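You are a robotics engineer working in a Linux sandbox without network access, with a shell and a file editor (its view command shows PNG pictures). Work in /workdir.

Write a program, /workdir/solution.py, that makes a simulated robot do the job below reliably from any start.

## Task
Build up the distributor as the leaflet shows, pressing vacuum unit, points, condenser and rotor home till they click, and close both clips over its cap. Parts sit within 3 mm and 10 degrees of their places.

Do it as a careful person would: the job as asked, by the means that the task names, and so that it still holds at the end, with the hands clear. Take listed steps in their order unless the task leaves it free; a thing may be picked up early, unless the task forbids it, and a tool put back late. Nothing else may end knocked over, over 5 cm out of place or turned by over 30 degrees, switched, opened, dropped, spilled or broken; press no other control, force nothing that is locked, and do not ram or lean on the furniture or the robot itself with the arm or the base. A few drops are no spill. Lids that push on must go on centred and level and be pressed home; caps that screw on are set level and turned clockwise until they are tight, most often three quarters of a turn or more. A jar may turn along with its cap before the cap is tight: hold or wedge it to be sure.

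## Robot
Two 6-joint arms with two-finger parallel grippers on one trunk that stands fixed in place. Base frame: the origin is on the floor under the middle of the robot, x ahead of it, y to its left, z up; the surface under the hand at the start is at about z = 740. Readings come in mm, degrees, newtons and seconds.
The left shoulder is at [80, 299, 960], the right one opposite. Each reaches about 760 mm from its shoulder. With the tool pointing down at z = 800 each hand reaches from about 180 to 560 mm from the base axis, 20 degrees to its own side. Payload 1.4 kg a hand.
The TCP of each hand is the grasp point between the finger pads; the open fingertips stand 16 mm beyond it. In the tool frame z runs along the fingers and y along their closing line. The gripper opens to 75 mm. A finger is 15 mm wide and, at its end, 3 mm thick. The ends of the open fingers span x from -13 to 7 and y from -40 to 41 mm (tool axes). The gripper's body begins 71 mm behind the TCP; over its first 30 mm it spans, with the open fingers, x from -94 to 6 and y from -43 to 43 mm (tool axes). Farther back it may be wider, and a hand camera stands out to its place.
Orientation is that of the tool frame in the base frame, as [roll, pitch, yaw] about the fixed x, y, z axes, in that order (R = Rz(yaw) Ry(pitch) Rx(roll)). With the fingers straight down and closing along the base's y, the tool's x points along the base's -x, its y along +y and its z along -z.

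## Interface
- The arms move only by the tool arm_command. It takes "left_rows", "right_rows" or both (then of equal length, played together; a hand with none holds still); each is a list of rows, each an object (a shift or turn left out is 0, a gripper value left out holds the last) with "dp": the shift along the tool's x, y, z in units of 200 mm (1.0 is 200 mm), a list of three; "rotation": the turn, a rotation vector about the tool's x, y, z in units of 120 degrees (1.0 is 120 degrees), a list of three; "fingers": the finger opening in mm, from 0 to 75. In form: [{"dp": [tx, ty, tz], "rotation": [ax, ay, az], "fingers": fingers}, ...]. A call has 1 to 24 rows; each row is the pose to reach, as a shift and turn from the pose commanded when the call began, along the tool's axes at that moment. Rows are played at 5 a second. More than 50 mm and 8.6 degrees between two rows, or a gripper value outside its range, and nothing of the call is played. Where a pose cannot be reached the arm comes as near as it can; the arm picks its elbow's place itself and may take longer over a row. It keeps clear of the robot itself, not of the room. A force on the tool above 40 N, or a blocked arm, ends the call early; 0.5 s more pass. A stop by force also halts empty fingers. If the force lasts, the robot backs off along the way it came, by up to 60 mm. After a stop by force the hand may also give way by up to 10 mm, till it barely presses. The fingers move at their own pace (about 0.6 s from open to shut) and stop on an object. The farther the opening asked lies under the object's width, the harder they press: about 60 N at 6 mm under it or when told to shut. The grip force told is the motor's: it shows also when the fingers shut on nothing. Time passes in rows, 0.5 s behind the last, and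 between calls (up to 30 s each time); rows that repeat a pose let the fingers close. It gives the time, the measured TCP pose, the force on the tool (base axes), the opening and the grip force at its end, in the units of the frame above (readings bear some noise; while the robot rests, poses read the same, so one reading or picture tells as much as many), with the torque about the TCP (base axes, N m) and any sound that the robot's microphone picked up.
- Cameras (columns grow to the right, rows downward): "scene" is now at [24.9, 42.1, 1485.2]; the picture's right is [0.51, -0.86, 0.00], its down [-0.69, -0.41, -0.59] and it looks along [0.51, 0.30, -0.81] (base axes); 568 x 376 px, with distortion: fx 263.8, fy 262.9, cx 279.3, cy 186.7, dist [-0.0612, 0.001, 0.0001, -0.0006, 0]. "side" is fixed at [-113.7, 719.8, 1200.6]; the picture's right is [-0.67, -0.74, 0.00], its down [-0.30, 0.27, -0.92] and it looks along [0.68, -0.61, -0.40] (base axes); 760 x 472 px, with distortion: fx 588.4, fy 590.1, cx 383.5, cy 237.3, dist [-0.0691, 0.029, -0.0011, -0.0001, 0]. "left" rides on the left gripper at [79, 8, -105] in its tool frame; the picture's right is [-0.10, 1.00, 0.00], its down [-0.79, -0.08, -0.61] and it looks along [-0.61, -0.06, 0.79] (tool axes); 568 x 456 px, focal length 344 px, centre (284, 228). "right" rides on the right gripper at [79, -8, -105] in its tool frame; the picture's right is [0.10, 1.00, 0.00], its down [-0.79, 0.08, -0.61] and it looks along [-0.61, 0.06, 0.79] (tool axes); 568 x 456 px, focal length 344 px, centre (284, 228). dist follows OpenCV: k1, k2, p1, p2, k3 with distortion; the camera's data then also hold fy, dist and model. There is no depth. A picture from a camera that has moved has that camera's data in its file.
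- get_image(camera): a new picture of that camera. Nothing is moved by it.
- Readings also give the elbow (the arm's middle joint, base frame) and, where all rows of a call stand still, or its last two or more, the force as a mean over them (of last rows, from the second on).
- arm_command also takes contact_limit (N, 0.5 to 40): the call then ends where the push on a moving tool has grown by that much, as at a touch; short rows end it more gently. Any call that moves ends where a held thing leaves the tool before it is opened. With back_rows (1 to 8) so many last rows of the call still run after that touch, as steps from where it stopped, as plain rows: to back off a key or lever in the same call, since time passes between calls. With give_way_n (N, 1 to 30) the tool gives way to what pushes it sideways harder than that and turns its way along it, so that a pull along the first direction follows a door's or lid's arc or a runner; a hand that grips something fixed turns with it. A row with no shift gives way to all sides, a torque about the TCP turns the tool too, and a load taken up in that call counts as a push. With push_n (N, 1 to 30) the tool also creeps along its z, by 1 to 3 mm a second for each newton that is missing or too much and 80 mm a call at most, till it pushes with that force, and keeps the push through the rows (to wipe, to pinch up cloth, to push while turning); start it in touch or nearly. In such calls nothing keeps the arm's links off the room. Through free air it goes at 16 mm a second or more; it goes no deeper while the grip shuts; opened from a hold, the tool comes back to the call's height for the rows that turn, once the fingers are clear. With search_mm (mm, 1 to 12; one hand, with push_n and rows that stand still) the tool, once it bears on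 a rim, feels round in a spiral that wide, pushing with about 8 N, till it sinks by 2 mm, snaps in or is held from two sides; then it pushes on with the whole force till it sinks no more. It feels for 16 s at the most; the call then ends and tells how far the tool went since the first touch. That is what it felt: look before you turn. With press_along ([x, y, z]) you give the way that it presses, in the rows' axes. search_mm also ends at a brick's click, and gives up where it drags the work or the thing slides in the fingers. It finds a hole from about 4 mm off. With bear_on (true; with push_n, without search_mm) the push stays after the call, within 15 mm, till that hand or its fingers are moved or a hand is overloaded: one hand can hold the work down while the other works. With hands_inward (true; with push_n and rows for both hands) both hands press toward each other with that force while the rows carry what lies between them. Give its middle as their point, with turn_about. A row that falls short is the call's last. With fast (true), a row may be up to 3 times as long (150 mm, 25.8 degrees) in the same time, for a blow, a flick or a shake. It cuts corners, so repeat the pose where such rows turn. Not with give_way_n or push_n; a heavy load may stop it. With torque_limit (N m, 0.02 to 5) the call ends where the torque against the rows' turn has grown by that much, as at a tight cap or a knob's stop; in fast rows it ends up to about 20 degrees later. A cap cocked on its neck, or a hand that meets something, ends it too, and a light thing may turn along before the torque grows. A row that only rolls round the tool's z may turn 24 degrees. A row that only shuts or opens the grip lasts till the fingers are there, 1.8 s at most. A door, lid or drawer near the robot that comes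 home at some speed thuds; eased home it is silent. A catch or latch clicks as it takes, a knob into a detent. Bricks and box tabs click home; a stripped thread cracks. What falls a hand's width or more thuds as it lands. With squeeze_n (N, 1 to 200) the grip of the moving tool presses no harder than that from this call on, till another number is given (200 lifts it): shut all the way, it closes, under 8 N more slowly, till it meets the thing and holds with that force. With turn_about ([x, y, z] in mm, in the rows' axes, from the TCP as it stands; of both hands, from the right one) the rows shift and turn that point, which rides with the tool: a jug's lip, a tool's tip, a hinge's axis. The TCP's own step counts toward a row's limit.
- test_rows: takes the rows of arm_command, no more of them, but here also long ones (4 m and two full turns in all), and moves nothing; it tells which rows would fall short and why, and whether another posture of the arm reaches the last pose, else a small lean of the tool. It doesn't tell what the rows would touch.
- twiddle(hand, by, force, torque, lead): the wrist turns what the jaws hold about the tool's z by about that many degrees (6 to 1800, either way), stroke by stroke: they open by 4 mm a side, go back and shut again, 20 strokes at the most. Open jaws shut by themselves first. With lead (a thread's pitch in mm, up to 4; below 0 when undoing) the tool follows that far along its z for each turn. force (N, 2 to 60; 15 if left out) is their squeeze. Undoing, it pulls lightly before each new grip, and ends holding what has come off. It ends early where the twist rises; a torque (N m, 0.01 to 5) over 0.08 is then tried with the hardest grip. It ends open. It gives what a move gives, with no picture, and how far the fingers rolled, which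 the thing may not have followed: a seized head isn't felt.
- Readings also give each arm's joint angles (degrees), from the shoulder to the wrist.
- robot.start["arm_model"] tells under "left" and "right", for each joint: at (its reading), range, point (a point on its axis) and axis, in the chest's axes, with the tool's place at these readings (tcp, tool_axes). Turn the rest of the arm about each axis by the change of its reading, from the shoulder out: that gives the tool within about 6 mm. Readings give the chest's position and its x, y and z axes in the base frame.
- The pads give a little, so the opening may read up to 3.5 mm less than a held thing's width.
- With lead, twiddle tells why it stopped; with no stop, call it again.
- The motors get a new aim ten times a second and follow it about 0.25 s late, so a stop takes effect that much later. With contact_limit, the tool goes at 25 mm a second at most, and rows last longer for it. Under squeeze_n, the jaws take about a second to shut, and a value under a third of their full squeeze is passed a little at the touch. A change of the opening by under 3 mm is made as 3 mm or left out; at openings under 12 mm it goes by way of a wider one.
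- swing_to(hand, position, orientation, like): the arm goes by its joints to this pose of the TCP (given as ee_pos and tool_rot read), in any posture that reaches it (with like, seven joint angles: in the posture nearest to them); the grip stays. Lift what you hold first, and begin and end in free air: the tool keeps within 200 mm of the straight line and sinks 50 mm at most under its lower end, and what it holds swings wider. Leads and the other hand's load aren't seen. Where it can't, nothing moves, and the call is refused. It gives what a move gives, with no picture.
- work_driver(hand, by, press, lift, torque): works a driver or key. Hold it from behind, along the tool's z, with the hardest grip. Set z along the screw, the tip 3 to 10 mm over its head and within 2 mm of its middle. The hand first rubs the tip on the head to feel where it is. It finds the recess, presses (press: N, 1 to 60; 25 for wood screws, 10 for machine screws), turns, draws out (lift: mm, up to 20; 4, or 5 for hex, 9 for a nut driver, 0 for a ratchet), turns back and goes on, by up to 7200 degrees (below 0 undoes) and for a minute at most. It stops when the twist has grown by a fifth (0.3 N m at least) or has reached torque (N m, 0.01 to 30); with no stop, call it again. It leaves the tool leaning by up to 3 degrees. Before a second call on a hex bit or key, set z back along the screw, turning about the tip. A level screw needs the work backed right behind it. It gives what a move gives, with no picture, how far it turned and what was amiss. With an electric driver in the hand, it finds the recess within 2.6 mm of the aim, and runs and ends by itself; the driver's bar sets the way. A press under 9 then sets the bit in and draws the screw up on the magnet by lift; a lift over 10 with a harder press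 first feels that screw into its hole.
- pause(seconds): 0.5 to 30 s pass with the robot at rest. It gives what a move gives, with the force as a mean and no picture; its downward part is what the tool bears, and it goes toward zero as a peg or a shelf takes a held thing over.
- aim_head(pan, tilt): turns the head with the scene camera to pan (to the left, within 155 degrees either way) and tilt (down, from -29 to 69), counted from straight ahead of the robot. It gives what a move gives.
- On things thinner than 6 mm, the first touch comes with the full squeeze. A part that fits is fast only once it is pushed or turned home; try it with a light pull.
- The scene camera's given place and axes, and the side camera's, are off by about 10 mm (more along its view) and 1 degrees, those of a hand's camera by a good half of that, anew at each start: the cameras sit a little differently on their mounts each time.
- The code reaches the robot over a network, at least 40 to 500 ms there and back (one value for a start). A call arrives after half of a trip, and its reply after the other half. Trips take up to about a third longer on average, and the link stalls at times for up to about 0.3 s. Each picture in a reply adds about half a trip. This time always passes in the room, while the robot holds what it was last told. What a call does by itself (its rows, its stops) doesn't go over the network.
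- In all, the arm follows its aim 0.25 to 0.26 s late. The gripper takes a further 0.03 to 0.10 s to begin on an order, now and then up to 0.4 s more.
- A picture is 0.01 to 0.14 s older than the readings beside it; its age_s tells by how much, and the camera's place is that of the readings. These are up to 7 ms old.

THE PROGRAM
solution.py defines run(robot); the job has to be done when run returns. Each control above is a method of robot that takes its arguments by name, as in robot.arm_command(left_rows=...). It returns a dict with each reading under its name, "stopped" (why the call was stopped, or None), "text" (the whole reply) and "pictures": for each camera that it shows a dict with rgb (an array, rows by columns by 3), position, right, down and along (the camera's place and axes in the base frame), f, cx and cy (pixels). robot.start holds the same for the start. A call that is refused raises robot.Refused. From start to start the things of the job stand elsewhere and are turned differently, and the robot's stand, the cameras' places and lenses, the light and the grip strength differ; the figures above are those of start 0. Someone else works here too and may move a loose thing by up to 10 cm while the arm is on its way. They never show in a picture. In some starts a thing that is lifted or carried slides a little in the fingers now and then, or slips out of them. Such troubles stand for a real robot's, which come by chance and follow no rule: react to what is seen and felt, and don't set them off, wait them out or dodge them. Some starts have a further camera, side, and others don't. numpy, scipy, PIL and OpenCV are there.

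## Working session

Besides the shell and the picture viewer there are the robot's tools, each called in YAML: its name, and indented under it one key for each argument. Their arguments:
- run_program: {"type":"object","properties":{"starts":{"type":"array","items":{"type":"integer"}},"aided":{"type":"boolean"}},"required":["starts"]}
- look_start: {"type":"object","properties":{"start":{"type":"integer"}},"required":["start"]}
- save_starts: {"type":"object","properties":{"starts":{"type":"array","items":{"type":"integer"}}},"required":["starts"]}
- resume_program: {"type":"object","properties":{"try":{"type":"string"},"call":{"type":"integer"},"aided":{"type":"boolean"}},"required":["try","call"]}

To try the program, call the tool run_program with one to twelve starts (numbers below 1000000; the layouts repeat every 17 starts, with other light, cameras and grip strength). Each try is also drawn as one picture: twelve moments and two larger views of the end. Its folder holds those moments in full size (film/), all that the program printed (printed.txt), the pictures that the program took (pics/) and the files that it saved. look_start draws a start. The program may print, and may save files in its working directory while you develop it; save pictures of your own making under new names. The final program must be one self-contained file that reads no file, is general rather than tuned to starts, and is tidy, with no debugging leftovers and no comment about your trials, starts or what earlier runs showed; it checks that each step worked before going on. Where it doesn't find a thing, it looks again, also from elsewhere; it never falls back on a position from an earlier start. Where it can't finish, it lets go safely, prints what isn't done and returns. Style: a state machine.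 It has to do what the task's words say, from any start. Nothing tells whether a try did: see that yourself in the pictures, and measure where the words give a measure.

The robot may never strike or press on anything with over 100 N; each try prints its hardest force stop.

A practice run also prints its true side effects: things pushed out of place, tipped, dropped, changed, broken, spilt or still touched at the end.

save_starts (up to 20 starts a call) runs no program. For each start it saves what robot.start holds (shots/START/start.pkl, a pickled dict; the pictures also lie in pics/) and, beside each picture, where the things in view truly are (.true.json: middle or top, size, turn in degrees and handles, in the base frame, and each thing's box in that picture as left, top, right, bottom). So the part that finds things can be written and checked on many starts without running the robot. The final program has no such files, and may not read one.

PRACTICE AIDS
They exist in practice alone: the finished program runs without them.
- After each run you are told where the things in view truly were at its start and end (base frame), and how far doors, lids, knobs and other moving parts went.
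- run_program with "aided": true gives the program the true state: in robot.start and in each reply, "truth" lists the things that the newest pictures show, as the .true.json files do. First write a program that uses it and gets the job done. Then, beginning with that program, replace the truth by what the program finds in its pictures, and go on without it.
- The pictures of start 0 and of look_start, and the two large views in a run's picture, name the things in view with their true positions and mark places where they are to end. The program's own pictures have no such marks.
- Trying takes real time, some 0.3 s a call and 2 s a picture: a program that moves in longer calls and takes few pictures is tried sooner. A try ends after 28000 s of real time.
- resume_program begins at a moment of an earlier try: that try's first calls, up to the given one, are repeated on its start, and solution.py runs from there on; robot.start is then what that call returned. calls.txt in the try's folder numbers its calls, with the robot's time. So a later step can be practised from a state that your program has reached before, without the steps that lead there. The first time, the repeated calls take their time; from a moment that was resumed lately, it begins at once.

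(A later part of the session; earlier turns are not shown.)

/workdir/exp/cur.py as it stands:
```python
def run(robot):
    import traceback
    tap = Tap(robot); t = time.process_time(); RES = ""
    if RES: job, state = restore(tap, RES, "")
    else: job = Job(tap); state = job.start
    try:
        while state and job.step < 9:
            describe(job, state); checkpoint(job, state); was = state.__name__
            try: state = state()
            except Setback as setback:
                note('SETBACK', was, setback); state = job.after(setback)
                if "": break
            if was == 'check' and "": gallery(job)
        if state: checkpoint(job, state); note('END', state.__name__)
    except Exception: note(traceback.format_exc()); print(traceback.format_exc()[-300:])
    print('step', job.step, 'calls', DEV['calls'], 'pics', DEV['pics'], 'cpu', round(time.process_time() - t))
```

View /workdir/chk_b.png

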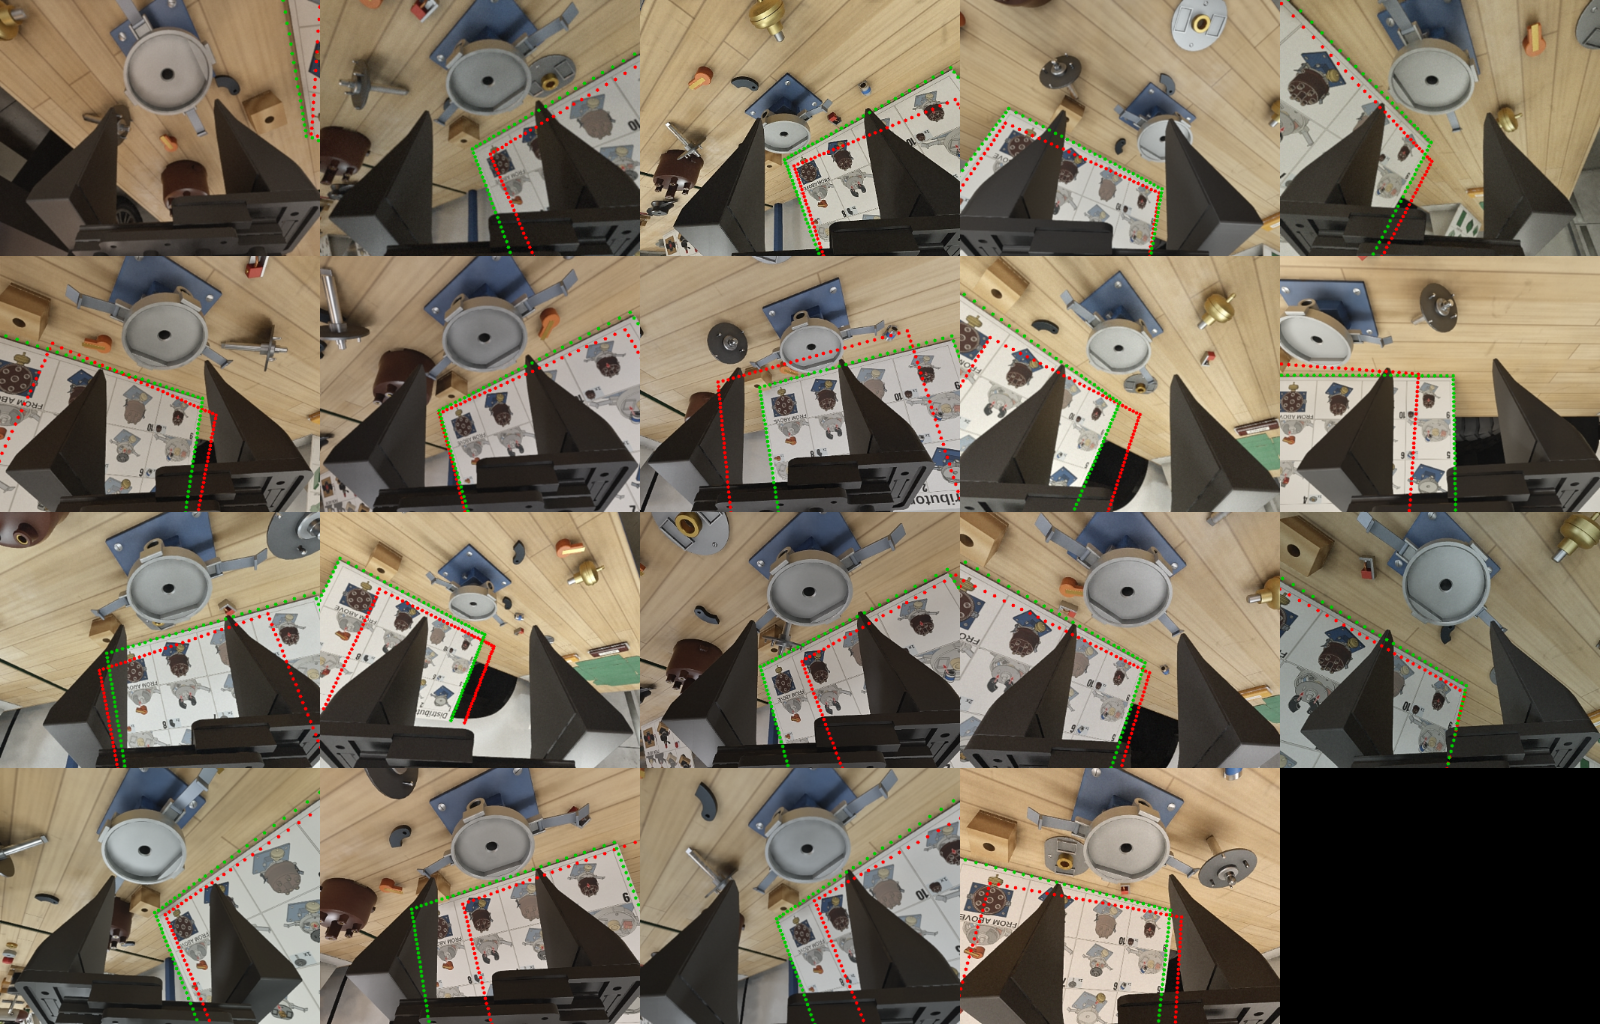

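```bash
cd /workdir && ls && ls src && wc -l src/*.py && cat build.sh mk.sh && cat sim.py
```

```text
__pycache__
a.txt
b.txt
ba.py
ba0.pkl
ba1.pkl
build.sh
chk_061_start212.png
chk_061_start221.png
chk_a.png
chk_b.png
chk_c.png
ck.py
crops.py
dev.py
ed.py
exp
fing.pkl
fm.py
g1.py
g2.py
house.pkl
house2.pkl
kfit.py
kin0.py
lag.py
lg.sh
maps.py
mc.py
mdl.py
mk.sh
mont.py
old_leaf.py
p1.py
parts0.pkl
parts1.pkl
pics
plot.py
rp.py
runs
sfm.py
shade.py
shots
sim.py
sol_056.py
sol_061.py
sol_071.py
solution.py
src
src_bak1
src_bak10
src_bak2
src_bak3
src_bak4
src_bak5
src_bak6
src_bak7
src_bak8
src_bak9
st.sh
start0
t1.py
t10.py
t11.py
t12.py
t13.py
t14.py
t15.py
t16.py
t17.py
t18.py
t19.py
t2.py
t20.py
t21.py
t22.py
t226.py
t226b.py
t226c.py
t226d.py
t23.py
t24.py
t25.py
t26.py
t27.py
t28.py
t29.py
t3.py
t30.py
t31.py
t4.py
t40.py
t41.py
t42.py
t43.py
t44.py
t45.py
t46.py
t47.py
t48.py
t49.py
t5.py
t50.py
t51.py
t52.py
t53.py
t54.py
t55.py
t56.py
t57.py
t58.py
t59.py
t6.py
t60.py
t61.py
t62.py
t63.py
t64.py
t65.py
t66.py
t67.py
t68.py
t7.py
t8.py
t9.py
tab.py
tleaf.py
tleaf.sh
v
viz.py
a_geom.py
b_models.py
c_fit.py
d_arm.py
e_world.py
f_plan.py
g_crew.py
h_job.py
kin0.py
z_dev.py
   205 src/a_geom.py
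   165 src/b_models.py
   332 src/c_fit.py
   288 src/d_arm.py
   387 src/e_world.py
   461 src/f_plan.py
   187 src/g_crew.py
   590 src/h_job.py
    86 src/kin0.py
   147 src/z_dev.py
  2848 total
#!/bin/bash
# usage: build.sh [extra files]
cd /workdir; python3 - "$@" <<'P'
import sys,glob
fs=sorted(glob.glob('src/[a-h]_*.py'))+sys.argv[1:]
open('solution.py','w').write('\n\n'.join(open(f).read().strip('\n')+'\n' for f in fs))
P
python3 -m py_compile solution.py
#!/bin/bash
# usage: mk.sh UNTIL_STEP [RUN CALL]
cd /workdir; cat > exp/cur.py <<Q
def run(robot):
    import traceback
    tap = Tap(robot); t = time.process_time(); RES = "$2"
    if RES: job, state = restore(tap, RES, "$3")
    else: job = Job(tap); state = job.start
    try:
        while state and job.step < $1:
            describe(job, state); checkpoint(job, state); was = state.__name__
            try: state = state()
            except Setback as setback:
                note('SETBACK', was, setback); state = job.after(setback)
                if "$STOP": break
            if was == 'check' and "$GALLERY": gallery(job)
        if state: checkpoint(job, state); note('END', state.__name__)
    except Exception: note(traceback.format_exc()); print(traceback.format_exc()[-300:])
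    print('step', job.step, 'calls', DEV['calls'], 'pics', DEV['pics'], 'cpu', round(time.process_time() - t))
Q
./build.sh src/z_dev.py $EXTRA exp/cur.py
from maps import *
def finished(job):
    w=job.world
    for t in job.loose: w.things.remove(t)
    for i,seat in enumerate(SEATS):
        if i!=4: t=Thing(seat.kind,job.base_frame(seat)@seat.frames[0]); w.things.append(t); job.seated.append(t)
    job.step=len(SEATS)
def clips(job):
    out=[]
    for side in (1,-1):
        try: a,rot=job.plan_clip(side)
        except Setback: out.append('clip NONE'); continue
        z=-rot[:,2]; way=job.clip_way(side,rot); J=a.joints_for(way[-1]); st=a.strain(-25*side*job.housing.frame[:3,1],carry(way[-1],FINGERTIP),J)
        sw=heading(z)-90; ln=angle_between(z,UP); roll=heading((inv(pose(rz(sw)@rx(-ln)))[:3,:3]@rot@DOWN)[:,0])
        out.append(f'clip{a.name[0].upper()} sw{sw:.0f} ln{ln:.0f} roll{roll:.0f} ramp{math.degrees(math.asin((FINGER_FACES@rot[2]).max())):.0f} strain{np.abs(st).max():.0f} room{joint_room(J+st):.0f}')
    return out
if __name__=='__main__':
  only=sys.argv[1]=='clips'
  for s in map(int,sys.argv[1+only:]):
    job=survey_of(s); w=job.world; out=[]; T=time.time()
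    if only: finished(job)
    while True:
        job.oriented=w.find(CAP)[0] if w.find(CAP) else None
        try: st=job.choose().__name__
        except Setback as e: out.append(f'FAIL {e}'); break
        if st=='close_clip': out+=clips(job) if only else []; break
        if st!='approach': out.append(st); break
        m=job.move; part=m.part
        tl=lambda F:f"{angle_between((F@m.grasp.tool)[:3,2],-UP)*np.sign((F@m.grasp.tool)[2,0]*-1):.0f}"
        room=things_gap(job.others(part),part.frame@m.grasp.tool,m.grasp.opening)
        out.append(f"{part.kind.name[:4]}:{m.arm.name[0].upper()}{tl(part.frame)}/{tl(m.goal)}"+('' if m.grasp in GRASPS[part.kind] else '*')+(f'r{room:.0f}' if room<6 else '')+(f'({m.cost:.0f})' if m.final else f'SHOVE{(inv(job.housing.frame)@m.goal-inv(job.housing.frame)@part.frame)[:2,3].round()}' if m.shoved else '>')+('' if raised(m.arm,job.grasp_pose(24),HOVER-24) is not None else 'NOHOVER'))
        w.things.remove(part); part=Thing(part.kind,m.goal if m.final else part.kind.lying_near(m.goal)); w.things.append(part)
        if m.final:
            job.step+=1; job.tries=0
            if job.step!=5: job.seated.append(part)
        if job.tries>7: out.append('LOOP'); break
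    print(s,f'{time.time()-T:.0f}s',' '.join(out),flush=True)
```

```bash
cd /workdir && cat src/e_world.py
```

```text
# ----------------------------------------------------------------------------------------------
# The map: where things are and how the arms err, adjusted to everything seen so far
# ----------------------------------------------------------------------------------------------

VIEW_NOISE = np.array([0.35, 0.35, 0.35, 0.1, 0.1, 0.1])
FIT_NOISE = np.array([0.1, 0.1, 0.1, 0.15, 0.15, 0.15])
MOUNT_SPREAD = np.array([5, 5, 5, 0.6, 0.6, 0.6])
SLIP_SPREAD = np.array([4, 0.7, 4, 4, 12, 6])
SNUG_SPREAD = np.array([0.4, 0.4, 0.2, 0.25, 0.25, 2.5])
ASKEW_SPREAD = np.array([2, 2, 3, 3, 3, 6])
CLIP_SPREAD = np.array([0.4, 0.4, 0.4, 2, 0.5, 0.5])
LEDGES = (8, 80, 108)
GRID_PACE = 3.0
GRID = np.stack(np.meshgrid(np.arange(150, 850, GRID_PACE), np.arange(-720, 720, GRID_PACE), [TABLE]), axis=-1)[:, :, 0]


def doubt_about(frame, point, spread):
    """The covariance of a frame's step from spreads along and about the base's axes at a point."""
    turn = adjoint(inv(frame) @ pose(at=point)) * spread
    return turn @ turn.T


def off_bench(kind, frame):
    return carry(frame - kind.lying_near(frame), kind.mesh.middle)[2] > 4


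def resting_doubt(kind, frame, place, turn):
    """The covariance of a thing that lies somewhere near a frame, on the bench or on other things."""
    height, tilt = (6, 10) if off_bench(kind, frame) else (0.2, 0.15) if kind.axis is None else (2, 5)
    doubt = doubt_about(frame, carry(frame, kind.mesh.middle), [place, place, height, tilt, tilt, turn])
    doubt[5, 5] += {SHAFT: 15, WEIGHT: 4, ROTOR: 4}.get(kind, 0) ** 2
    return doubt


def best_of(fits):
    return max((fit for fit in fits if fit and fit.convincing), key=lambda fit: fit.score, default=None)


class Thing:
    """A thing at one place. Once it is moved, a new one stands for it."""

    def __init__(self, kind, frame, doubt=None):
        self.kind, self.frame = kind, frame
        self.anchor(np.eye(6) if doubt is None else doubt)

    def anchor(self, doubt):
        self.prior, self.doubt = self.frame, doubt

    @property
    def middle(self):
        return carry(self.frame, self.kind.mesh.middle)

    @property
    def aloft(self):
        return off_bench(self.kind, self.frame)


def near_place(kind, place, spread):
    return Thing(kind, place, doubt_about(place, place[:3, 3], spread))


class View:
    """A picture by an arm's camera, and the things that were measured in it."""

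    def __init__(self, arm, picture):
        self.arm, self.picture, self.sightings, self.noise = arm, picture, [], np.zeros(6)
        joints = arm.joints
        taken = nominal_joints(arm.side, picture.frame @ inv(nominal_mount(arm.side)))
        agree = taken is not None and np.abs(taken - joints).max() <= 0.5
        self.joints = (joints + taken + arm.slack) / 2 if agree else joints
        self.hand, self.cover = hand_mesh(arm.opening), None

    @property
    def camera(self):
        return self.arm.tool_at(self.joints) @ self.arm.mount @ step_pose(self.noise)

    def shows(self, points):
        """The pixels of points, and whether they are uncovered and near enough to be made out."""
        seen = carry(inv(self.camera), points)
        pixels = self.picture.project(seen)
        near = (seen[..., 2] > 50) & (np.linalg.norm(seen, axis=-1) < 560)
        return pixels, near & self.picture.holds(pixels) & (sample(self.cover, pixels) == 0)


class World:
    def __init__(self, arms):
        self.arms, self.things, self.marks, self.views = arms, [], [], []
        self.mounts = {arm: [] for arm in arms}
        self.covariance = np.diag(np.tile(ERRORS_SPREAD, 2) ** 2)

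    def find(self, kind):
        return [thing for thing in self.things if thing.kind is kind]

    def columns(self, item):
        if item in self.arms:
            return 21 * self.arms.index(item) + np.arange(21)
        return 42 + 6 * self.marks.index(item) + np.arange(6)

    def adjust(self, rounds=1):
        """Improves the arms' errors and the places of the things by least squares."""
        for _ in range(rounds):
            size = 42 + 6 * len(self.marks)
            normal, pull, solved = np.zeros((size, size)), np.zeros(size), []
            for arm in self.arms:
                columns = self.columns(arm)
                normal[columns, columns] = 1 / ERRORS_SPREAD ** 2
                pull[columns] = (ERRORS_MEAN - arm.errors) / ERRORS_SPREAD ** 2
            for mark in self.marks:
                columns, trust = self.columns(mark), np.linalg.inv(mark.doubt)
                normal[np.ix_(columns, columns)] = trust
                pull[columns] = -trust @ step_between(mark.prior, mark.frame)
            for view in self.views:
                columns, slopes, miss, noise = self.equations(view)
                trust = np.linalg.inv(np.eye(len(miss)) + noise @ noise.T)
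                if view is not self.views[-1]:
                    trust /= 1 + miss @ trust @ miss / (6 * len(miss))
                normal[np.ix_(columns, columns)] += slopes.T @ trust @ slopes
                pull[columns] += slopes.T @ trust @ miss
                solved = columns, slopes, miss, noise.T @ trust
            self.covariance = np.linalg.inv(normal)
            step = self.covariance @ pull
            for arm in self.arms:
                arm.errors = arm.errors + step[self.columns(arm)]
            for mark in self.marks:
                mark.frame = mark.frame @ step_pose(step[self.columns(mark)])
            columns, slopes, miss, gain = solved
            self.views[-1].noise = VIEW_NOISE * (gain @ (miss - slopes @ step[columns]))

    def equations(self, view):
        camera, by_errors = view.arm.camera_slopes(view.joints)
        count = len(view.sightings)
        columns, slopes = [self.columns(view.arm)], np.zeros((6 * count, 21 + 6 * count))
        miss, noise = np.zeros(6 * count), np.zeros((6 * count, 6))
        for index, (mark, seen, beyond, weight) in enumerate(view.sightings):
            rows, expected = slice(6 * index, 6 * index + 6), inv(camera) @ mark.frame
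            by_camera = -weight @ adjoint(inv(expected))
            slopes[rows, :21], slopes[rows, 21 + 6 * index:27 + 6 * index] = by_camera @ by_errors, weight
            miss[rows], noise[rows] = weight @ (step_between(expected, seen) + beyond), by_camera * VIEW_NOISE
            columns.append(self.columns(mark))
        return np.concatenate(columns), slopes, miss, noise

    def record(self, view, thing, fit):
        """Adds what a fit tells to the map."""
        if thing not in self.marks:
            self.marks.append(thing)
        if view not in self.views:
            self.views.append(view)
        grip = np.linalg.inv(np.linalg.inv(fit.grip + 1e-6 * np.eye(6)) + np.diag(FIT_NOISE ** 2))
        if thing.kind is VACUUM:
            grip[3], grip[:, 3] = 0, 0
        values, vectors = np.linalg.eigh(grip)
        view.sightings.append((thing, fit.frame, fit.held_back(), (vectors * np.sqrt(np.maximum(values, 0))).T))
        self.adjust(3 if len(self.views) < 14 else 1)
        if view is self.views[-1]:
            view.arm.tweak = view.arm.mount @ step_pose(view.noise) @ inv(view.arm.mount)

    def slopes_to(self, arm, joints, thing):
        """How the pose that a camera sees of a thing changes with each unknown of the map."""
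        camera, by_errors = arm.camera_slopes(joints)
        slopes = np.zeros((6, len(self.covariance)))
        slopes[:, self.columns(arm)] = -adjoint(inv(thing.frame) @ camera) @ by_errors
        if thing in self.marks:
            slopes[:, self.columns(thing)] = np.eye(6)
        return slopes

    def doubt(self, view, thing):
        """The covariance of a thing's pose as the view's camera has it."""
        slopes = self.slopes_to(view.arm, view.joints, thing)
        noise = adjoint(inv(thing.frame) @ view.camera) * VIEW_NOISE
        return slopes @ self.covariance @ slopes.T + noise @ noise.T + (0 if thing in self.marks else thing.doubt)

    def screens(self, view, kind, frame, leave_out=None):
        """The hand and the things that may cover a thing in the view or stand behind it."""
        back = inv(view.camera)
        line = carry(back @ frame, kind.mesh.middle)
        bodies = [(view.hand, inv(view.arm.mount))]
        if view.arm.load not in (None, leave_out):
            bodies.append((view.arm.load.kind.mesh, inv(view.arm.mount) @ view.arm.load.frame))
        for other in self.things:
            middle = carry(back, other.middle)
            apart = angle_between(line, middle) * DEG
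            if other is not leave_out and apart < 1.1 * (kind.mesh.radius / norm(line)
                                                         + other.kind.mesh.radius / norm(middle)):
                bodies.append((other.kind.mesh, back @ other.frame))
        return bodies

    def fit(self, view, thing):
        """A fit of the thing that starts where the view ought to show it, or None if it cannot."""
        frame = inv(view.camera) @ thing.frame
        middle = carry(frame, thing.kind.mesh.middle)
        margin = 0.6 * thing.kind.mesh.radius * view.picture.focal / max(middle[2], 1)
        if middle[2] < 50 or not view.picture.holds(view.picture.project(middle), -margin):
            return None
        return Fit(view.picture, thing.kind.mesh, frame, 2 * self.doubt(view, thing),
                   self.screens(view, thing.kind, thing.frame, thing))

    def measure(self, view, thing):
        """The fit of a thing that a view shows about where it ought to be, or None."""
        fit = self.fit(view, thing)
        return fit if fit and fit.slide().shown >= 0.12 and fit.settle().plausible else None

    def track(self, view, thing):
        """Measures a known thing in a view and tells whether it was seen there."""
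        fit = self.measure(view, thing)
        if fit:
            self.record(view, thing, fit)
        return fit is not None

    def hides(self, view, thing):
        """Whether the view ought to show next to nothing of a thing."""
        fit = self.fit(view, thing)
        return fit is None or Painting(view.picture, fit.mesh, fit.frame, fit.others).shown < 0.25

    def track_seated(self, view, old, place):
        """Replaces a thing by what a view shows of it, if anything: snug in its place or clearly askew."""
        self.things.remove(old)
        things = [near_place(old.kind, place, spread) for spread in (SNUG_SPREAD, ASKEW_SPREAD)]
        snug, askew = (self.measure(view, thing) for thing in things)
        thing, fit = (things[1], askew) if askew and (not snug or askew.beats(snug)) else (things[0], snug)
        self.things.append(thing if fit else old)
        if fit:
            self.record(view, thing, fit)
        return self.things[-1]

    def track_load(self, view, *guesses):
        """Measures how the load sits in the fingers, or has slipped there, and tells whether it was seen."""
        arm, load, mesh = view.arm, view.arm.load, view.arm.load.kind.mesh
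        back, others = inv(arm.mount), self.screens(view, load.kind, arm.tool @ load.frame, load)
        fit = Fit(view.picture, mesh, back @ load.prior, load.doubt, others)
        fit.frame = back @ load.frame
        wide, down = doubt_about(load.frame, np.zeros(3), SLIP_SPREAD), unit(-arm.tool[2, :3] * [1, 0, 1])
        if fit.settle().score < 0.75:
            guesses += tuple(shift(*(way * down)) @ load.frame for way in (7, 14, 21) if way < mesh.radius / 2)
        slipped = max((Fit(view.picture, mesh, back @ frame, wide, others).slide().settle()
                       for frame in (load.frame, *guesses)), key=lambda other: (other.beats(fit), other.score))
        if slipped.beats(fit) and norm(step_between(fit.frame, slipped.frame)[3:]) * DEG * mesh.radius < 2.5:
            # A turn that hardly moves the part's rim is not to be trusted, so the part is taken to have slid.
            wide = load.doubt + doubt_about(load.frame, np.zeros(3), SLIP_SPREAD * [1, 1, 1, 0, 0, 0])
            slid = shift(*carry(slipped.frame - fit.frame, mesh.middle)) @ fit.frame
            slipped = Fit(view.picture, mesh, fit.frame, wide, others)
            slipped.frame = slid
            slipped.settle()
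        fit = slipped if slipped.beats(fit) else fit
        if fit.plausible:
            load.frame = arm.mount @ fit.frame
            if fit is slipped:
                load.anchor(load.doubt + wide / 4)
        return fit.plausible

    def find_again(self, view, old):
        """Replaces a thing by what a view shows of it at its place or nearby, if anything."""
        if old.aloft and self.track(view, old):
            return old
        kind = old.kind
        self.things.remove(old)
        same = not old.aloft and self.fit(view, Thing(kind, old.frame, resting_doubt(kind, old.frame, 3, 5)))
        same = same and same.slide().settle()
        fits = [self.identify(view, kind, old.middle, kind.rests)]
        if not best_of([same] + fits):
            self.cover(view)
            near = np.linalg.norm(GRID - old.middle, axis=2) < 140
            fits += [self.identify(view, kind, point, kind.rests) for point in self.spots(view, kind, near)]
        best = best_of(fits + (self.perched(view, kind) if old.aloft else []))
        if same and same.plausible and (best is None or same.score > best.score - 0.04):
            best = same
        return best and self.add(view, kind, best)

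    def orient(self, view, cap):
        """Replaces the cap by one that is turned as its lugs show, or returns None if they are not clear."""
        frame, supports = inv(view.camera) @ cap.frame, []
        others = [(BARE_CAP, frame)] + self.screens(view, CAP, cap.frame, cap)
        for turn in (0, 60, 120):
            outline = Outline(view.picture, LUGS, frame @ pose(rz(turn)), others, 1.5)
            if len(outline.pixels) < 8:
                return None
            _, trust = match_edges(*edge_peaks(view.picture, outline, 3), np.zeros(len(outline.pixels)), 1)
            supports.append(trust @ outline.length / (outline.length.sum() + 10))
        if max(supports) < max(0.3, np.median(supports) + 0.17):
            return None
        frame = cap.frame @ pose(rz(60 * np.argmax(supports)))
        self.things.remove(cap)
        self.things.append(Thing(CAP, frame, resting_doubt(CAP, frame, 2, 2)))
        return self.things[-1]

    def measure_mount(self, view):
        """Learns how the camera sits on the hand from where it shows the fingers."""
        arm, found = view.arm, self.mounts[view.arm]
        nominal = nominal_mount(arm.side)
        turn = adjoint(nominal) * MOUNT_SPREAD
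        fit = FingerFit(view.picture, view.hand, inv(nominal), turn @ turn.T).slide().settle()
        if fit.support > 0.4:
            found.append(step_between(nominal, inv(fit.frame)))
            arm.mount = nominal @ step_pose(np.median(found, axis=0))

    def cover(self, view):
        """Marks what the hand and the known things take up in a view."""
        back, picture = inv(view.camera), view.picture
        cover = np.zeros(picture.size[::-1], np.uint8)
        for mesh, frame in [(view.hand, inv(view.arm.mount))] + [(t.kind.mesh, back @ t.frame) for t in self.things]:
            corners = carry(frame, mesh.points)[mesh.faces]
            for triangle in np.rint(picture.project(corners[corners[:, :, 2].min(axis=1) > 5])).astype(np.int32):
                cv2.fillConvexPoly(cover, triangle, 1)
        view.cover = cv2.dilate(cover, np.ones((5, 5), np.uint8))

    def place_leaflet(self, views):
        """Finds the leaflet behind the housing by its rim: the bench's wood shows outside it, and none inside."""
        self.things = [thing for thing in self.things if thing.kind is not LEAFLET]
        rim = [((0, y, 0), (0, 0, 1)) for y in np.linspace(-200, 200, 15)]
        rim += [((0, 210 * side, z), (0, -side, 0)) for z in np.linspace(10, 70, 4) for side in (-1, 1)]
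        pairs = np.array([np.add(point, np.multiply(inward, step))
                          for point, inward in rim for step in (-6, 6, -18, 18)]) @ ry(27).T
        housing = self.find(HOUSING)[0].frame
        shifts = np.array([(x, y, 0) for x in range(110, 250, 4) for y in range(-120, 121, 6)]) @ housing[:3, :3].T
        frames = [housing @ pose(rz(turn)) for turn in np.arange(-12, 12.1, 2)]
        scores = np.zeros((len(frames), len(shifts)))
        for view in views:
            self.cover(view)
            for score, frame in zip(scores, frames):
                pixels, free = view.shows(carry(frame, pairs) + shifts[:, None])
                wood = view.picture.evidence(pixels, BENCH)
                score += np.sum((wood[:, ::2] - wood[:, 1::2]) * (free[:, ::2] & free[:, 1::2]), axis=1)
        turn, place = np.unravel_index(scores.argmax(), scores.shape)
        self.things.append(Thing(LEAFLET, shift(*shifts[place]) @ frames[turn]))

    @staticmethod
    def peaks(points, hints, kind):
        """The points of the grid round which the hints at a kind of thing are densest, best first."""
        size = kind.mesh.radius / GRID_PACE
        hints = cv2.GaussianBlur(np.maximum(hints, 0).astype(np.float32), (0, 0), 0.45 * size)
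        peaks = (hints == cv2.dilate(hints, np.ones((2 * int(size) + 1,) * 2, np.uint8))) & (hints > 0.12)
        return points[peaks][np.argsort(-hints[peaks])][:4]

    def spots(self, view, kind, region):
        """The points in a region of the bare bench where the colours hint at a kind of thing."""
        points = GRID + carry(kind.rests[0], kind.mesh.middle)
        pixels, free = view.shows(points)
        return self.peaks(points, view.picture.evidence(pixels, kind.key) * (free & region), kind)

    def perched(self, view, kind):
        """The fits of a thing that has fallen onto the housing, where the colours suit it better than what is known."""
        def doubted(pixels):
            return -picture.evidence(pixels, np.maximum(scenery.material[scenery.hit(pixels)[0]], BENCH))

        def sound(fit):
            painting = Painting(picture, fit.mesh, fit.frame, fit.others)
            gains = picture.evidence(painting.pixels, painting.materials) + doubted(painting.pixels)
            return (gains @ painting.own > 0.08 * painting.own.sum()
                    and points_gap(self.things, carry(view.camera @ fit.frame, kind.cloud), 9) < 5)

        housing, picture, fits = self.find(HOUSING)[0], view.picture, []
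        scenery = Scenery(picture, self.screens(view, HOUSING, housing.frame))
        near, hints = np.linalg.norm(GRID - housing.frame[:3, 3], axis=2) < 100, np.zeros(GRID.shape[:2])
        for level in LEDGES:
            points = GRID + carry(kind.rests[0], kind.mesh.middle) + level * UP
            pixels = picture.project(carry(inv(view.camera), points[near]))
            own = picture.evidence(pixels[:, None], np.unique(kind.mesh.material)).max(axis=1)
            hints[near] = own + np.minimum(doubted(pixels), 0)
            fits += [self.identify(view, kind, spot, kind.rests, level) for spot in self.peaks(points, hints, kind)]
        return [fit for fit in fits if fit and sound(fit)]

    def identify(self, view, kind, spot, rests, level=0):
        """The best fit of a kind of thing that lies at a spot in one of these ways, or None."""
        tries, eye = [], view.camera[:3, 3]
        if any(np.all(np.abs(carry(inv(housing.frame), spot)[:2]) < (48, 62)) for housing in self.find(HOUSING)):
            level = max(level, LEDGES[0])
        for rest in rests:
            height = carry(rest, kind.mesh.middle)[2] + TABLE + level
            x, y, _ = spot + (eye - spot) * (height - spot[2]) / (eye[2] - spot[2])
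            for turn in range(0, kind.period if rest[2, 2] > 0.99 else 360, 120 if kind in (PLATE, CAP) else 22):
                frame = pose(rz(turn), (x, y, TABLE + level)) @ rest
                fit = self.fit(view, Thing(kind, frame, resting_doubt(kind, frame, 0.15 * kind.mesh.radius + 3, 10)))
                if fit and fit.slide().colour > 0.2 and fit.shown > 0.3:
                    tries.append(fit)
        if not tries:
            return None
        tries = [fit.settle((3, 2, 1.3)) for fit in sorted(tries, key=lambda fit: -fit.colour)[:4]]
        fit = max(tries, key=lambda fit: fit.score).settle((1.1, 0.8)).best_turn(kind.alike)
        backward = kind is HOUSING and (view.camera @ fit.frame)[:2, 0] @ spot[:2] < 0
        return fit.turned(180) if backward else fit

    def add(self, view, kind, fit):
        """Puts a thing that was found into the map."""
        frame = view.camera @ fit.frame
        frame = frame if off_bench(kind, frame) else kind.lying_near(frame)
        self.things.append(Thing(kind, frame, resting_doubt(kind, frame, 30, 20)))
        self.record(view, self.things[-1], fit)
        return self.things[-1]
```

```bash
cd /workdir && cat maps.py ck.py | head -80; cat src/b_models.py
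```

```text
from ck import *
import json
os.chdir('/workdir')
KN={'advance weight':WEIGHT,'breaker plate':PLATE,'breaker points':POINTS,'condenser':CONDENSER,'distributor cap':CAP,'distributor shaft':SHAFT,'rotor':ROTOR,'vacuum unit':VACUUM}
def layout(s):
    th={}
    for f in glob.glob(f'shots/{s}/pics/*.true.json'):
        for t in json.load(open(f))['things']: th[t['name'],tuple(t['centre'])]=t
    return list(th.values())
def survey_of(s):
    d=glob.glob(f'runs/03[56]_start{s}')[0]; call=os.listdir(d+'/ck'); call=max(int(c[:-4]) for c in call)
    return load(d[5:],call)
if __name__=='__main__':
  for s in range(17):
    job=survey_of(s); L=layout(s)
    l=[np.array(t['pivot']) for t in L if t['name']=='left spring clip'][0]; r=[np.array(t['pivot']) for t in L if t['name']=='right spring clip'][0]
    H=pose(rz(heading(l-r)-90),(*((l+r)/2)[:2],TABLE)); A=H@inv(job.housing.frame); out=[]
    for t in job.world.things:
        loc=carry(inv(job.housing.frame),t.middle)
        if t.kind in KN.values():
            c=[x for x in L if KN.get(x['name']) is t.kind]
            e=min([norm((carry(A,t.middle)-x['centre'])[:2]) for x in c],default=-1)
            out.append(f"{t.kind.name[:4]}({loc[0]:.0f},{loc[1]:.0f}){e:.0f}")
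        elif t.kind is BLOCK: out.append(f"blk({loc[0]:.0f},{loc[1]:.0f})")
        elif t.kind is LEAFLET:
            loc=inv(job.housing.frame)@t.frame; lf=[x for x in L if 'leaflet' in x['name']]
            out.append(f"leaf({loc[0,3]:.0f},{loc[1,3]:.0f},{heading(loc[:,0]):.0f})"+''.join(f"[{carry(inv(H),x['centre'])[:2].round()}]" for x in lf[:1]))
    print(s,'H err',(job.housing.frame-H)[:2,3].round(),round(heading(A[:,0]),1),' '.join(out))
"""load a checkpoint offline: from ck import *; job=load(RUN,CALL)"""
import os,sys,glob
os.makedirs('/tmp/off',exist_ok=True); _cwd=os.getcwd(); os.chdir('/tmp/off')
for _f in sorted(glob.glob('/workdir/src/[a-h]_*.py'))+['/workdir/src/z_dev.py']: exec(compile(open(_f).read(),_f,'exec'),globals())
LOG=sys.stdout
def load(run,call): return restore(None,run,call)[0]
def tape(run):
    f=open(sorted(glob.glob(f'/workdir/runs/{run}*/tape.pkl'),key=len)[0],'rb'); out=[]
    while True:
        try: out.append(pickle.load(f))
        except EOFError: return out
# ----------------------------------------------------------------------------------------------
# The things of the job. The housing's origin is on the bench under its bowl; its vacuum socket
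# opens toward -x and its clips stand at +y and -y.
# ----------------------------------------------------------------------------------------------

BENCH, ALLOY, BLUE, STEEL, DARK, BRASS, RED, ORANGE, MAROON, BLACK, BEECH, PAPER = range(12)

CLIP_PIVOT = (0, 56.2, 66)
CLIP_OPEN = 75
FINGER_Z = np.array([-71, -62, -50, -35, -20, -8, 2, 10, 16])
FINGER_FAR = np.array([-94, -92, -64.6, -48.8, -35.8, -24.9, -15.3, -8.2, -2.8])
FINGER_REACH = np.array([-96, -96, -91, -56.5, -38.3, -27.5, -17.6, -10.2, -5.6])
FINGER_NEAR = 7.8
FINGER_THICK = np.array([24, 24, 22.4, 16.7, 10.5, 7.2, 5, 3.8, 2.2])


def housing_solids():
    flat = np.radians(np.linspace(-35.7, 35.7, 9))
    bowl = [(14, 58), (14, 68), (46.1, 68), (46.1, 84), (43, 84), (41.6, 82.6), (41.6, 74), (7.8, 74),
            (6.2, 72.4), (6.2, 44)]
    socket = [(10.8, 20), (10.8, 43.5), (6.2, 43.5), (6.1, 43.4), (6.1, 29.5)]
    return [box(-48, 48, -62, 62, 0, 7.6, BLUE), box(-21, 21, -23.4, 23.4, 7.6, 33, BLUE),
            lathe(bowl, [ALLOY] * 8 + [BLACK], 48), placed(lathe(socket, [ALLOY] * 3 + [BLACK]), ry(-90), (0, 0, 54)),
            loft([np.stack([41.6 * np.cos(flat), 41.6 * np.sin(flat), 0 * flat + z], 1) for z in (74, 81.4)], ALLOY),
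            *both_ways(box(45.75, 49.7, -10.9, 10.9, 70, 82.4, ALLOY), box(7, 9, 44, 60, 60.4, 69.2, ALLOY),
                       box(-9, -7, 44, 60, 60.4, 69.2, ALLOY),
                       *[placed(lathe([(4.9, 7.6), (4.9, 8.6)], STEEL, 14), at=(35.6, y, 0)) for y in (-50.2, 50.2)])]


def clip_solids():
    return [box(-5.9, 5.9, -0.7, 0.7, 0, 34.6, STEEL), box(-5.9, 5.9, -6.4, 0, 32.4, 34.6, STEEL),
            placed(box(-5.9, 5.9, -0.7, 0.7, 0, 13, STEEL), rx(-40), (0, 0, 36))]


def vacuum_solids():
    profile = [(2.1, -62.6), (3.7, -57), (3, -57), (3, -49.6), (16.5, -48), (21.9, -43.8), (21.9, -38.4),
               (22.6, -38.4), (22.6, -35.3), (21.9, -35.3), (21.9, -29.3), (18.3, -26.4), (9.9, -24.9),
               (9.9, -12.7), (5.9, -12.7), (5.9, 0)]
    return [placed(lathe(profile, [BRASS] * 14 + [STEEL], 28), ry(90))]


def plate_solids():
    def pocket(y, a, b):
        return loft([rectangle(-a - wall, a + wall, y - b - wall, y + b + wall, z)
                     for wall, z in ((1.1, 4), (1.1, 8.4), (0, 7.3), (0, 4))], STEEL, caps=False)

    return [flatted(lathe([(7.5, 0), (41, 0), (41, 4), (7.5, 4)], STEEL, 48, caps=False), high=33),
            lathe([(11.6, 4), (11.6, 18), (7.5, 18), (6.3, 16.5), (6.3, 0)], BRASS, 24, caps=False),
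            pocket(25.5, 14.75, 7.75), pocket(-25.5, 12.7, 8.65),
            *[placed(lathe([(3, 4), (3, 5.1)], STEEL, 12), at=(x, 0, 0)) for x in (-32.1, 25.1)]]


def points_solids():
    def rod(radius, length, turn, at, material):
        return placed(lathe([(radius, 0), (radius, length)], material, 10), rz(turn) @ ry(90), at)

    return [box(-14, 14, -7, 7, 0, 3.2, STEEL), box(-13.9, -3.2, -6.7, 6.7, 3.2, 16.7, RED),
            box(11.1, 14, -6.9, 6.9, 3.2, 16.8, STEEL), box(-3.2, 11.1, 4, 6.9, 3.2, 15, STEEL),
            placed(lathe([(2.3, 16.7), (2.3, 17)], BRASS, 12), at=(-8.5, 0, 0)), rod(1.8, 4, 0, (7.1, 0, 13), STEEL),
            rod(1.4, 7, -5, (-3.2, -3, 13), ORANGE), rod(1.4, 5, 40, (3.3, -3.5, 13), ORANGE)]


def condenser_solids():
    half = [(4.7, 12), (4.7, 11), (7.1, 11), (7.9, 10.2), (7.9, 3.85), (8.1, 3.85)]
    can = lathe([(r, -z) for r, z in half] + half[::-1], [BLACK] + [STEEL] * 3 + [BLUE] * 3 + [STEEL] * 3 + [BLACK])
    return [box(-12, 12, -8, 8, 0, 1.7, STEEL), placed(can, ry(90), (0, 0, 8.8)),
            box(-3.9, 3.9, -8.2, 8.2, 1.7, 7.5, STEEL)]


def shaft_solids():
    stem = [(5.9, 6.3), (5.9, 59), (9.75, 59), (9.75, 69), (35, 69), (35, 72), (12.6, 72), (12.6, 76.9),
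            (5.8, 76.9), (5.8, 84.3), (4.6, 84.3), (4.6, 92.5), (3.2, 94)]
    return [flatted(lathe([(5.9, 0), (5.9, 6.3)], STEEL), -2.05, 2.05),
            lathe(stem, [STEEL] * 3 + [DARK] * 3 + [STEEL] * 6, 32),
            *both_ways(placed(lathe([(2.2, 72), (2.2, 81.7), (0.7, 83.3)], STEEL, 10), at=(0, 22, 0)),
                       placed(lathe([(1.65, 72), (1.65, 77)], STEEL, 8), at=(31.3, -10.7, 0)))]


def weight_solids():
    def section(inner, outer):
        return np.array([[*inner, 0], [*inner, 8.5], [*outer, 8.5], [*outer, 0]])

    nose = [section((22 - 7.65 * cos(a), -7.65 * sin(a)), (22 + 7.65 * cos(a), -7.65 * sin(a)))
            for a in (80, 60, 40, 20)]
    body = [section((14.3 * cos(a), 14.3 * sin(a)), (29.6 * cos(a), 29.6 * sin(a))) for a in np.linspace(0, 95, 13)]
    return [loft(nose + body, DARK), placed(lathe([(2.7, -0.05), (2.7, 8.55)], BLACK, 12), at=(22, 0, 0))]


def rotor_solids():
    return [lathe([(12, 0), (12, 16.7)], ORANGE, 28), box(0, 27.6, -6.7, 6.7, 9.9, 16.7, ORANGE),
            box(-3.3, 30.5, -3.4, 3.4, 16.7, 17.9, BRASS)]


def cap_solids():
    def tower(radius, low, top):
        return lathe([(radius, low), (radius, top), (3.2, top), (3.2, top - 8)], [MAROON, MAROON, BLACK], 16)

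    wall = [(50.5, 0), (50.5, 6.2), (47.6, 10.7), (44.2, 64.5), (39, 67.7), (22, 70), (8, 72)]
    return [lathe(wall, MAROON, 48), tower(8.6, 70, 99.7),
            *[placed(tower(6, 64.5, 81.6), at=rz(60 * k) @ [33, 0, 0]) for k in range(6)]]


def lug_solids():
    return both_ways(box(-7.8, 7.8, 44, 53, 13.3, 21, MAROON))


def block_solids():
    return [box(-22, 22, -22, 22, 0, 40, BEECH), lathe([(7, 35), (7, 40.05)], BLACK, 16)]


def leaflet_solids():
    return [placed(box(0, 2, -210, 210, 0, 297, PAPER), ry(27))]


def hand_mesh(opening):
    inner = opening / 2 + np.array([2, 2, 1.5, 1, 0.5, 0, 0, 0, 0])
    back = opening / 2 + np.array([2, 2, 3, 2.3, 1.5, 0.7, 0, 0, 0])
    edge = [8, 8, 8, 7, 6, 5, 4, 3, 1.5]
    rings = [np.array([[FINGER_FAR[k], back[k], z], [6.4, inner[k], z], [FINGER_NEAR, inner[k] + FINGER_THICK[k], z],
                       [FINGER_FAR[k], back[k] + edge[k], z]]) for k, z in enumerate(FINGER_Z)]
    return Mesh(loft(rings, BLACK), loft([ring[::-1] * [1, -1, 1] for ring in rings], BLACK),
                box(-94, 8, -70, 70, -90, -64, BLACK))


class Kind:
    """A kind of thing: its shape, the ways in which it can lie, and the turns in which it looks much the same."""

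    def __init__(self, name, solids, key, weight=0.0, rests=(np.eye(3),), period=360, alike=(0,), axis=None):
        self.name, self.mesh, self.key, self.weight = name, Mesh(*solids), key, weight
        self.period, self.alike, self.axis = period, alike, axis
        self.rests = [self.resting(rot) for rot in rests]
        self.cloud = self.mesh.cloud(1.2 + self.mesh.radius / 32)
        self.tree = cKDTree(self.cloud)

    def resting(self, rot):
        """The pose with this turn that has the thing's middle over the origin and its foot at z = 0."""
        x, y, _ = rot @ self.mesh.middle
        return pose(rot, (-x, -y, -(self.mesh.points @ rot[2]).min()))

    def lying_near(self, frame):
        """The pose of rest on the bench that is nearest to a frame."""
        rot = frame[:3, :3]
        if self.axis is None:
            up = max((rot @ rest[2, :3] for rest in self.rests), key=lambda up: up[2])
            rot = rotmat(unit(np.cross(up, UP)) * angle_between(up, UP)) @ rot
        elif self is VACUUM:
            rot = rz(heading(rot[:, 0])) @ ry(angle_between(rot[:, 0], UP) - 90)
        return shift(*carry(frame, self.mesh.middle)[:2], TABLE) @ self.resting(rot)


LEVEL = np.eye(3)
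HOUSING = Kind("housing", housing_solids(), BLUE, alike=range(-84, 85, 12))
CLIP = Kind("clip", clip_solids(), STEEL)
LEAFLET = Kind("leaflet", leaflet_solids(), PAPER)
BLOCK = Kind("block", block_solids(), BEECH, period=90)
VACUUM = Kind("vacuum unit", vacuum_solids(), BRASS, 0.6, (LEVEL, ry(28), ry(-52)), axis=(1, 0, 0))
PLATE = Kind("plate", plate_solids(), STEEL, 1.8, alike=range(0, 360, 15))
POINTS = Kind("points", points_solids(), RED, 0.2, (rx(90), rx(-90), LEVEL, rx(180), ry(90), ry(-90)))
CONDENSER = Kind("condenser", condenser_solids(), STEEL, 0.2, (LEVEL, rx(90), ry(90), rx(180)), period=180)
SHAFT = Kind("shaft", shaft_solids(), DARK, 1.8, (ry(65), LEVEL, ry(20), ry(40), ry(145)), period=180,
             alike=range(0, 180, 30), axis=(0, 0, 1))
WEIGHT = Kind("weight", weight_solids(), DARK, 0.4, (LEVEL, rx(180), ry(90) @ rz(-42), ry(-90) @ rz(-42)))
ROTOR = Kind("rotor", rotor_solids(), ORANGE, 0.15, (LEVEL, rx(180), ry(11) @ rx(90), ry(11) @ rx(-90)))
CAP = Kind("cap", cap_solids() + lug_solids(), MAROON, 1.5, period=180, alike=range(0, 180, 20))
BARE_CAP, LUGS = Mesh(*cap_solids()), Mesh(*lug_solids())
```

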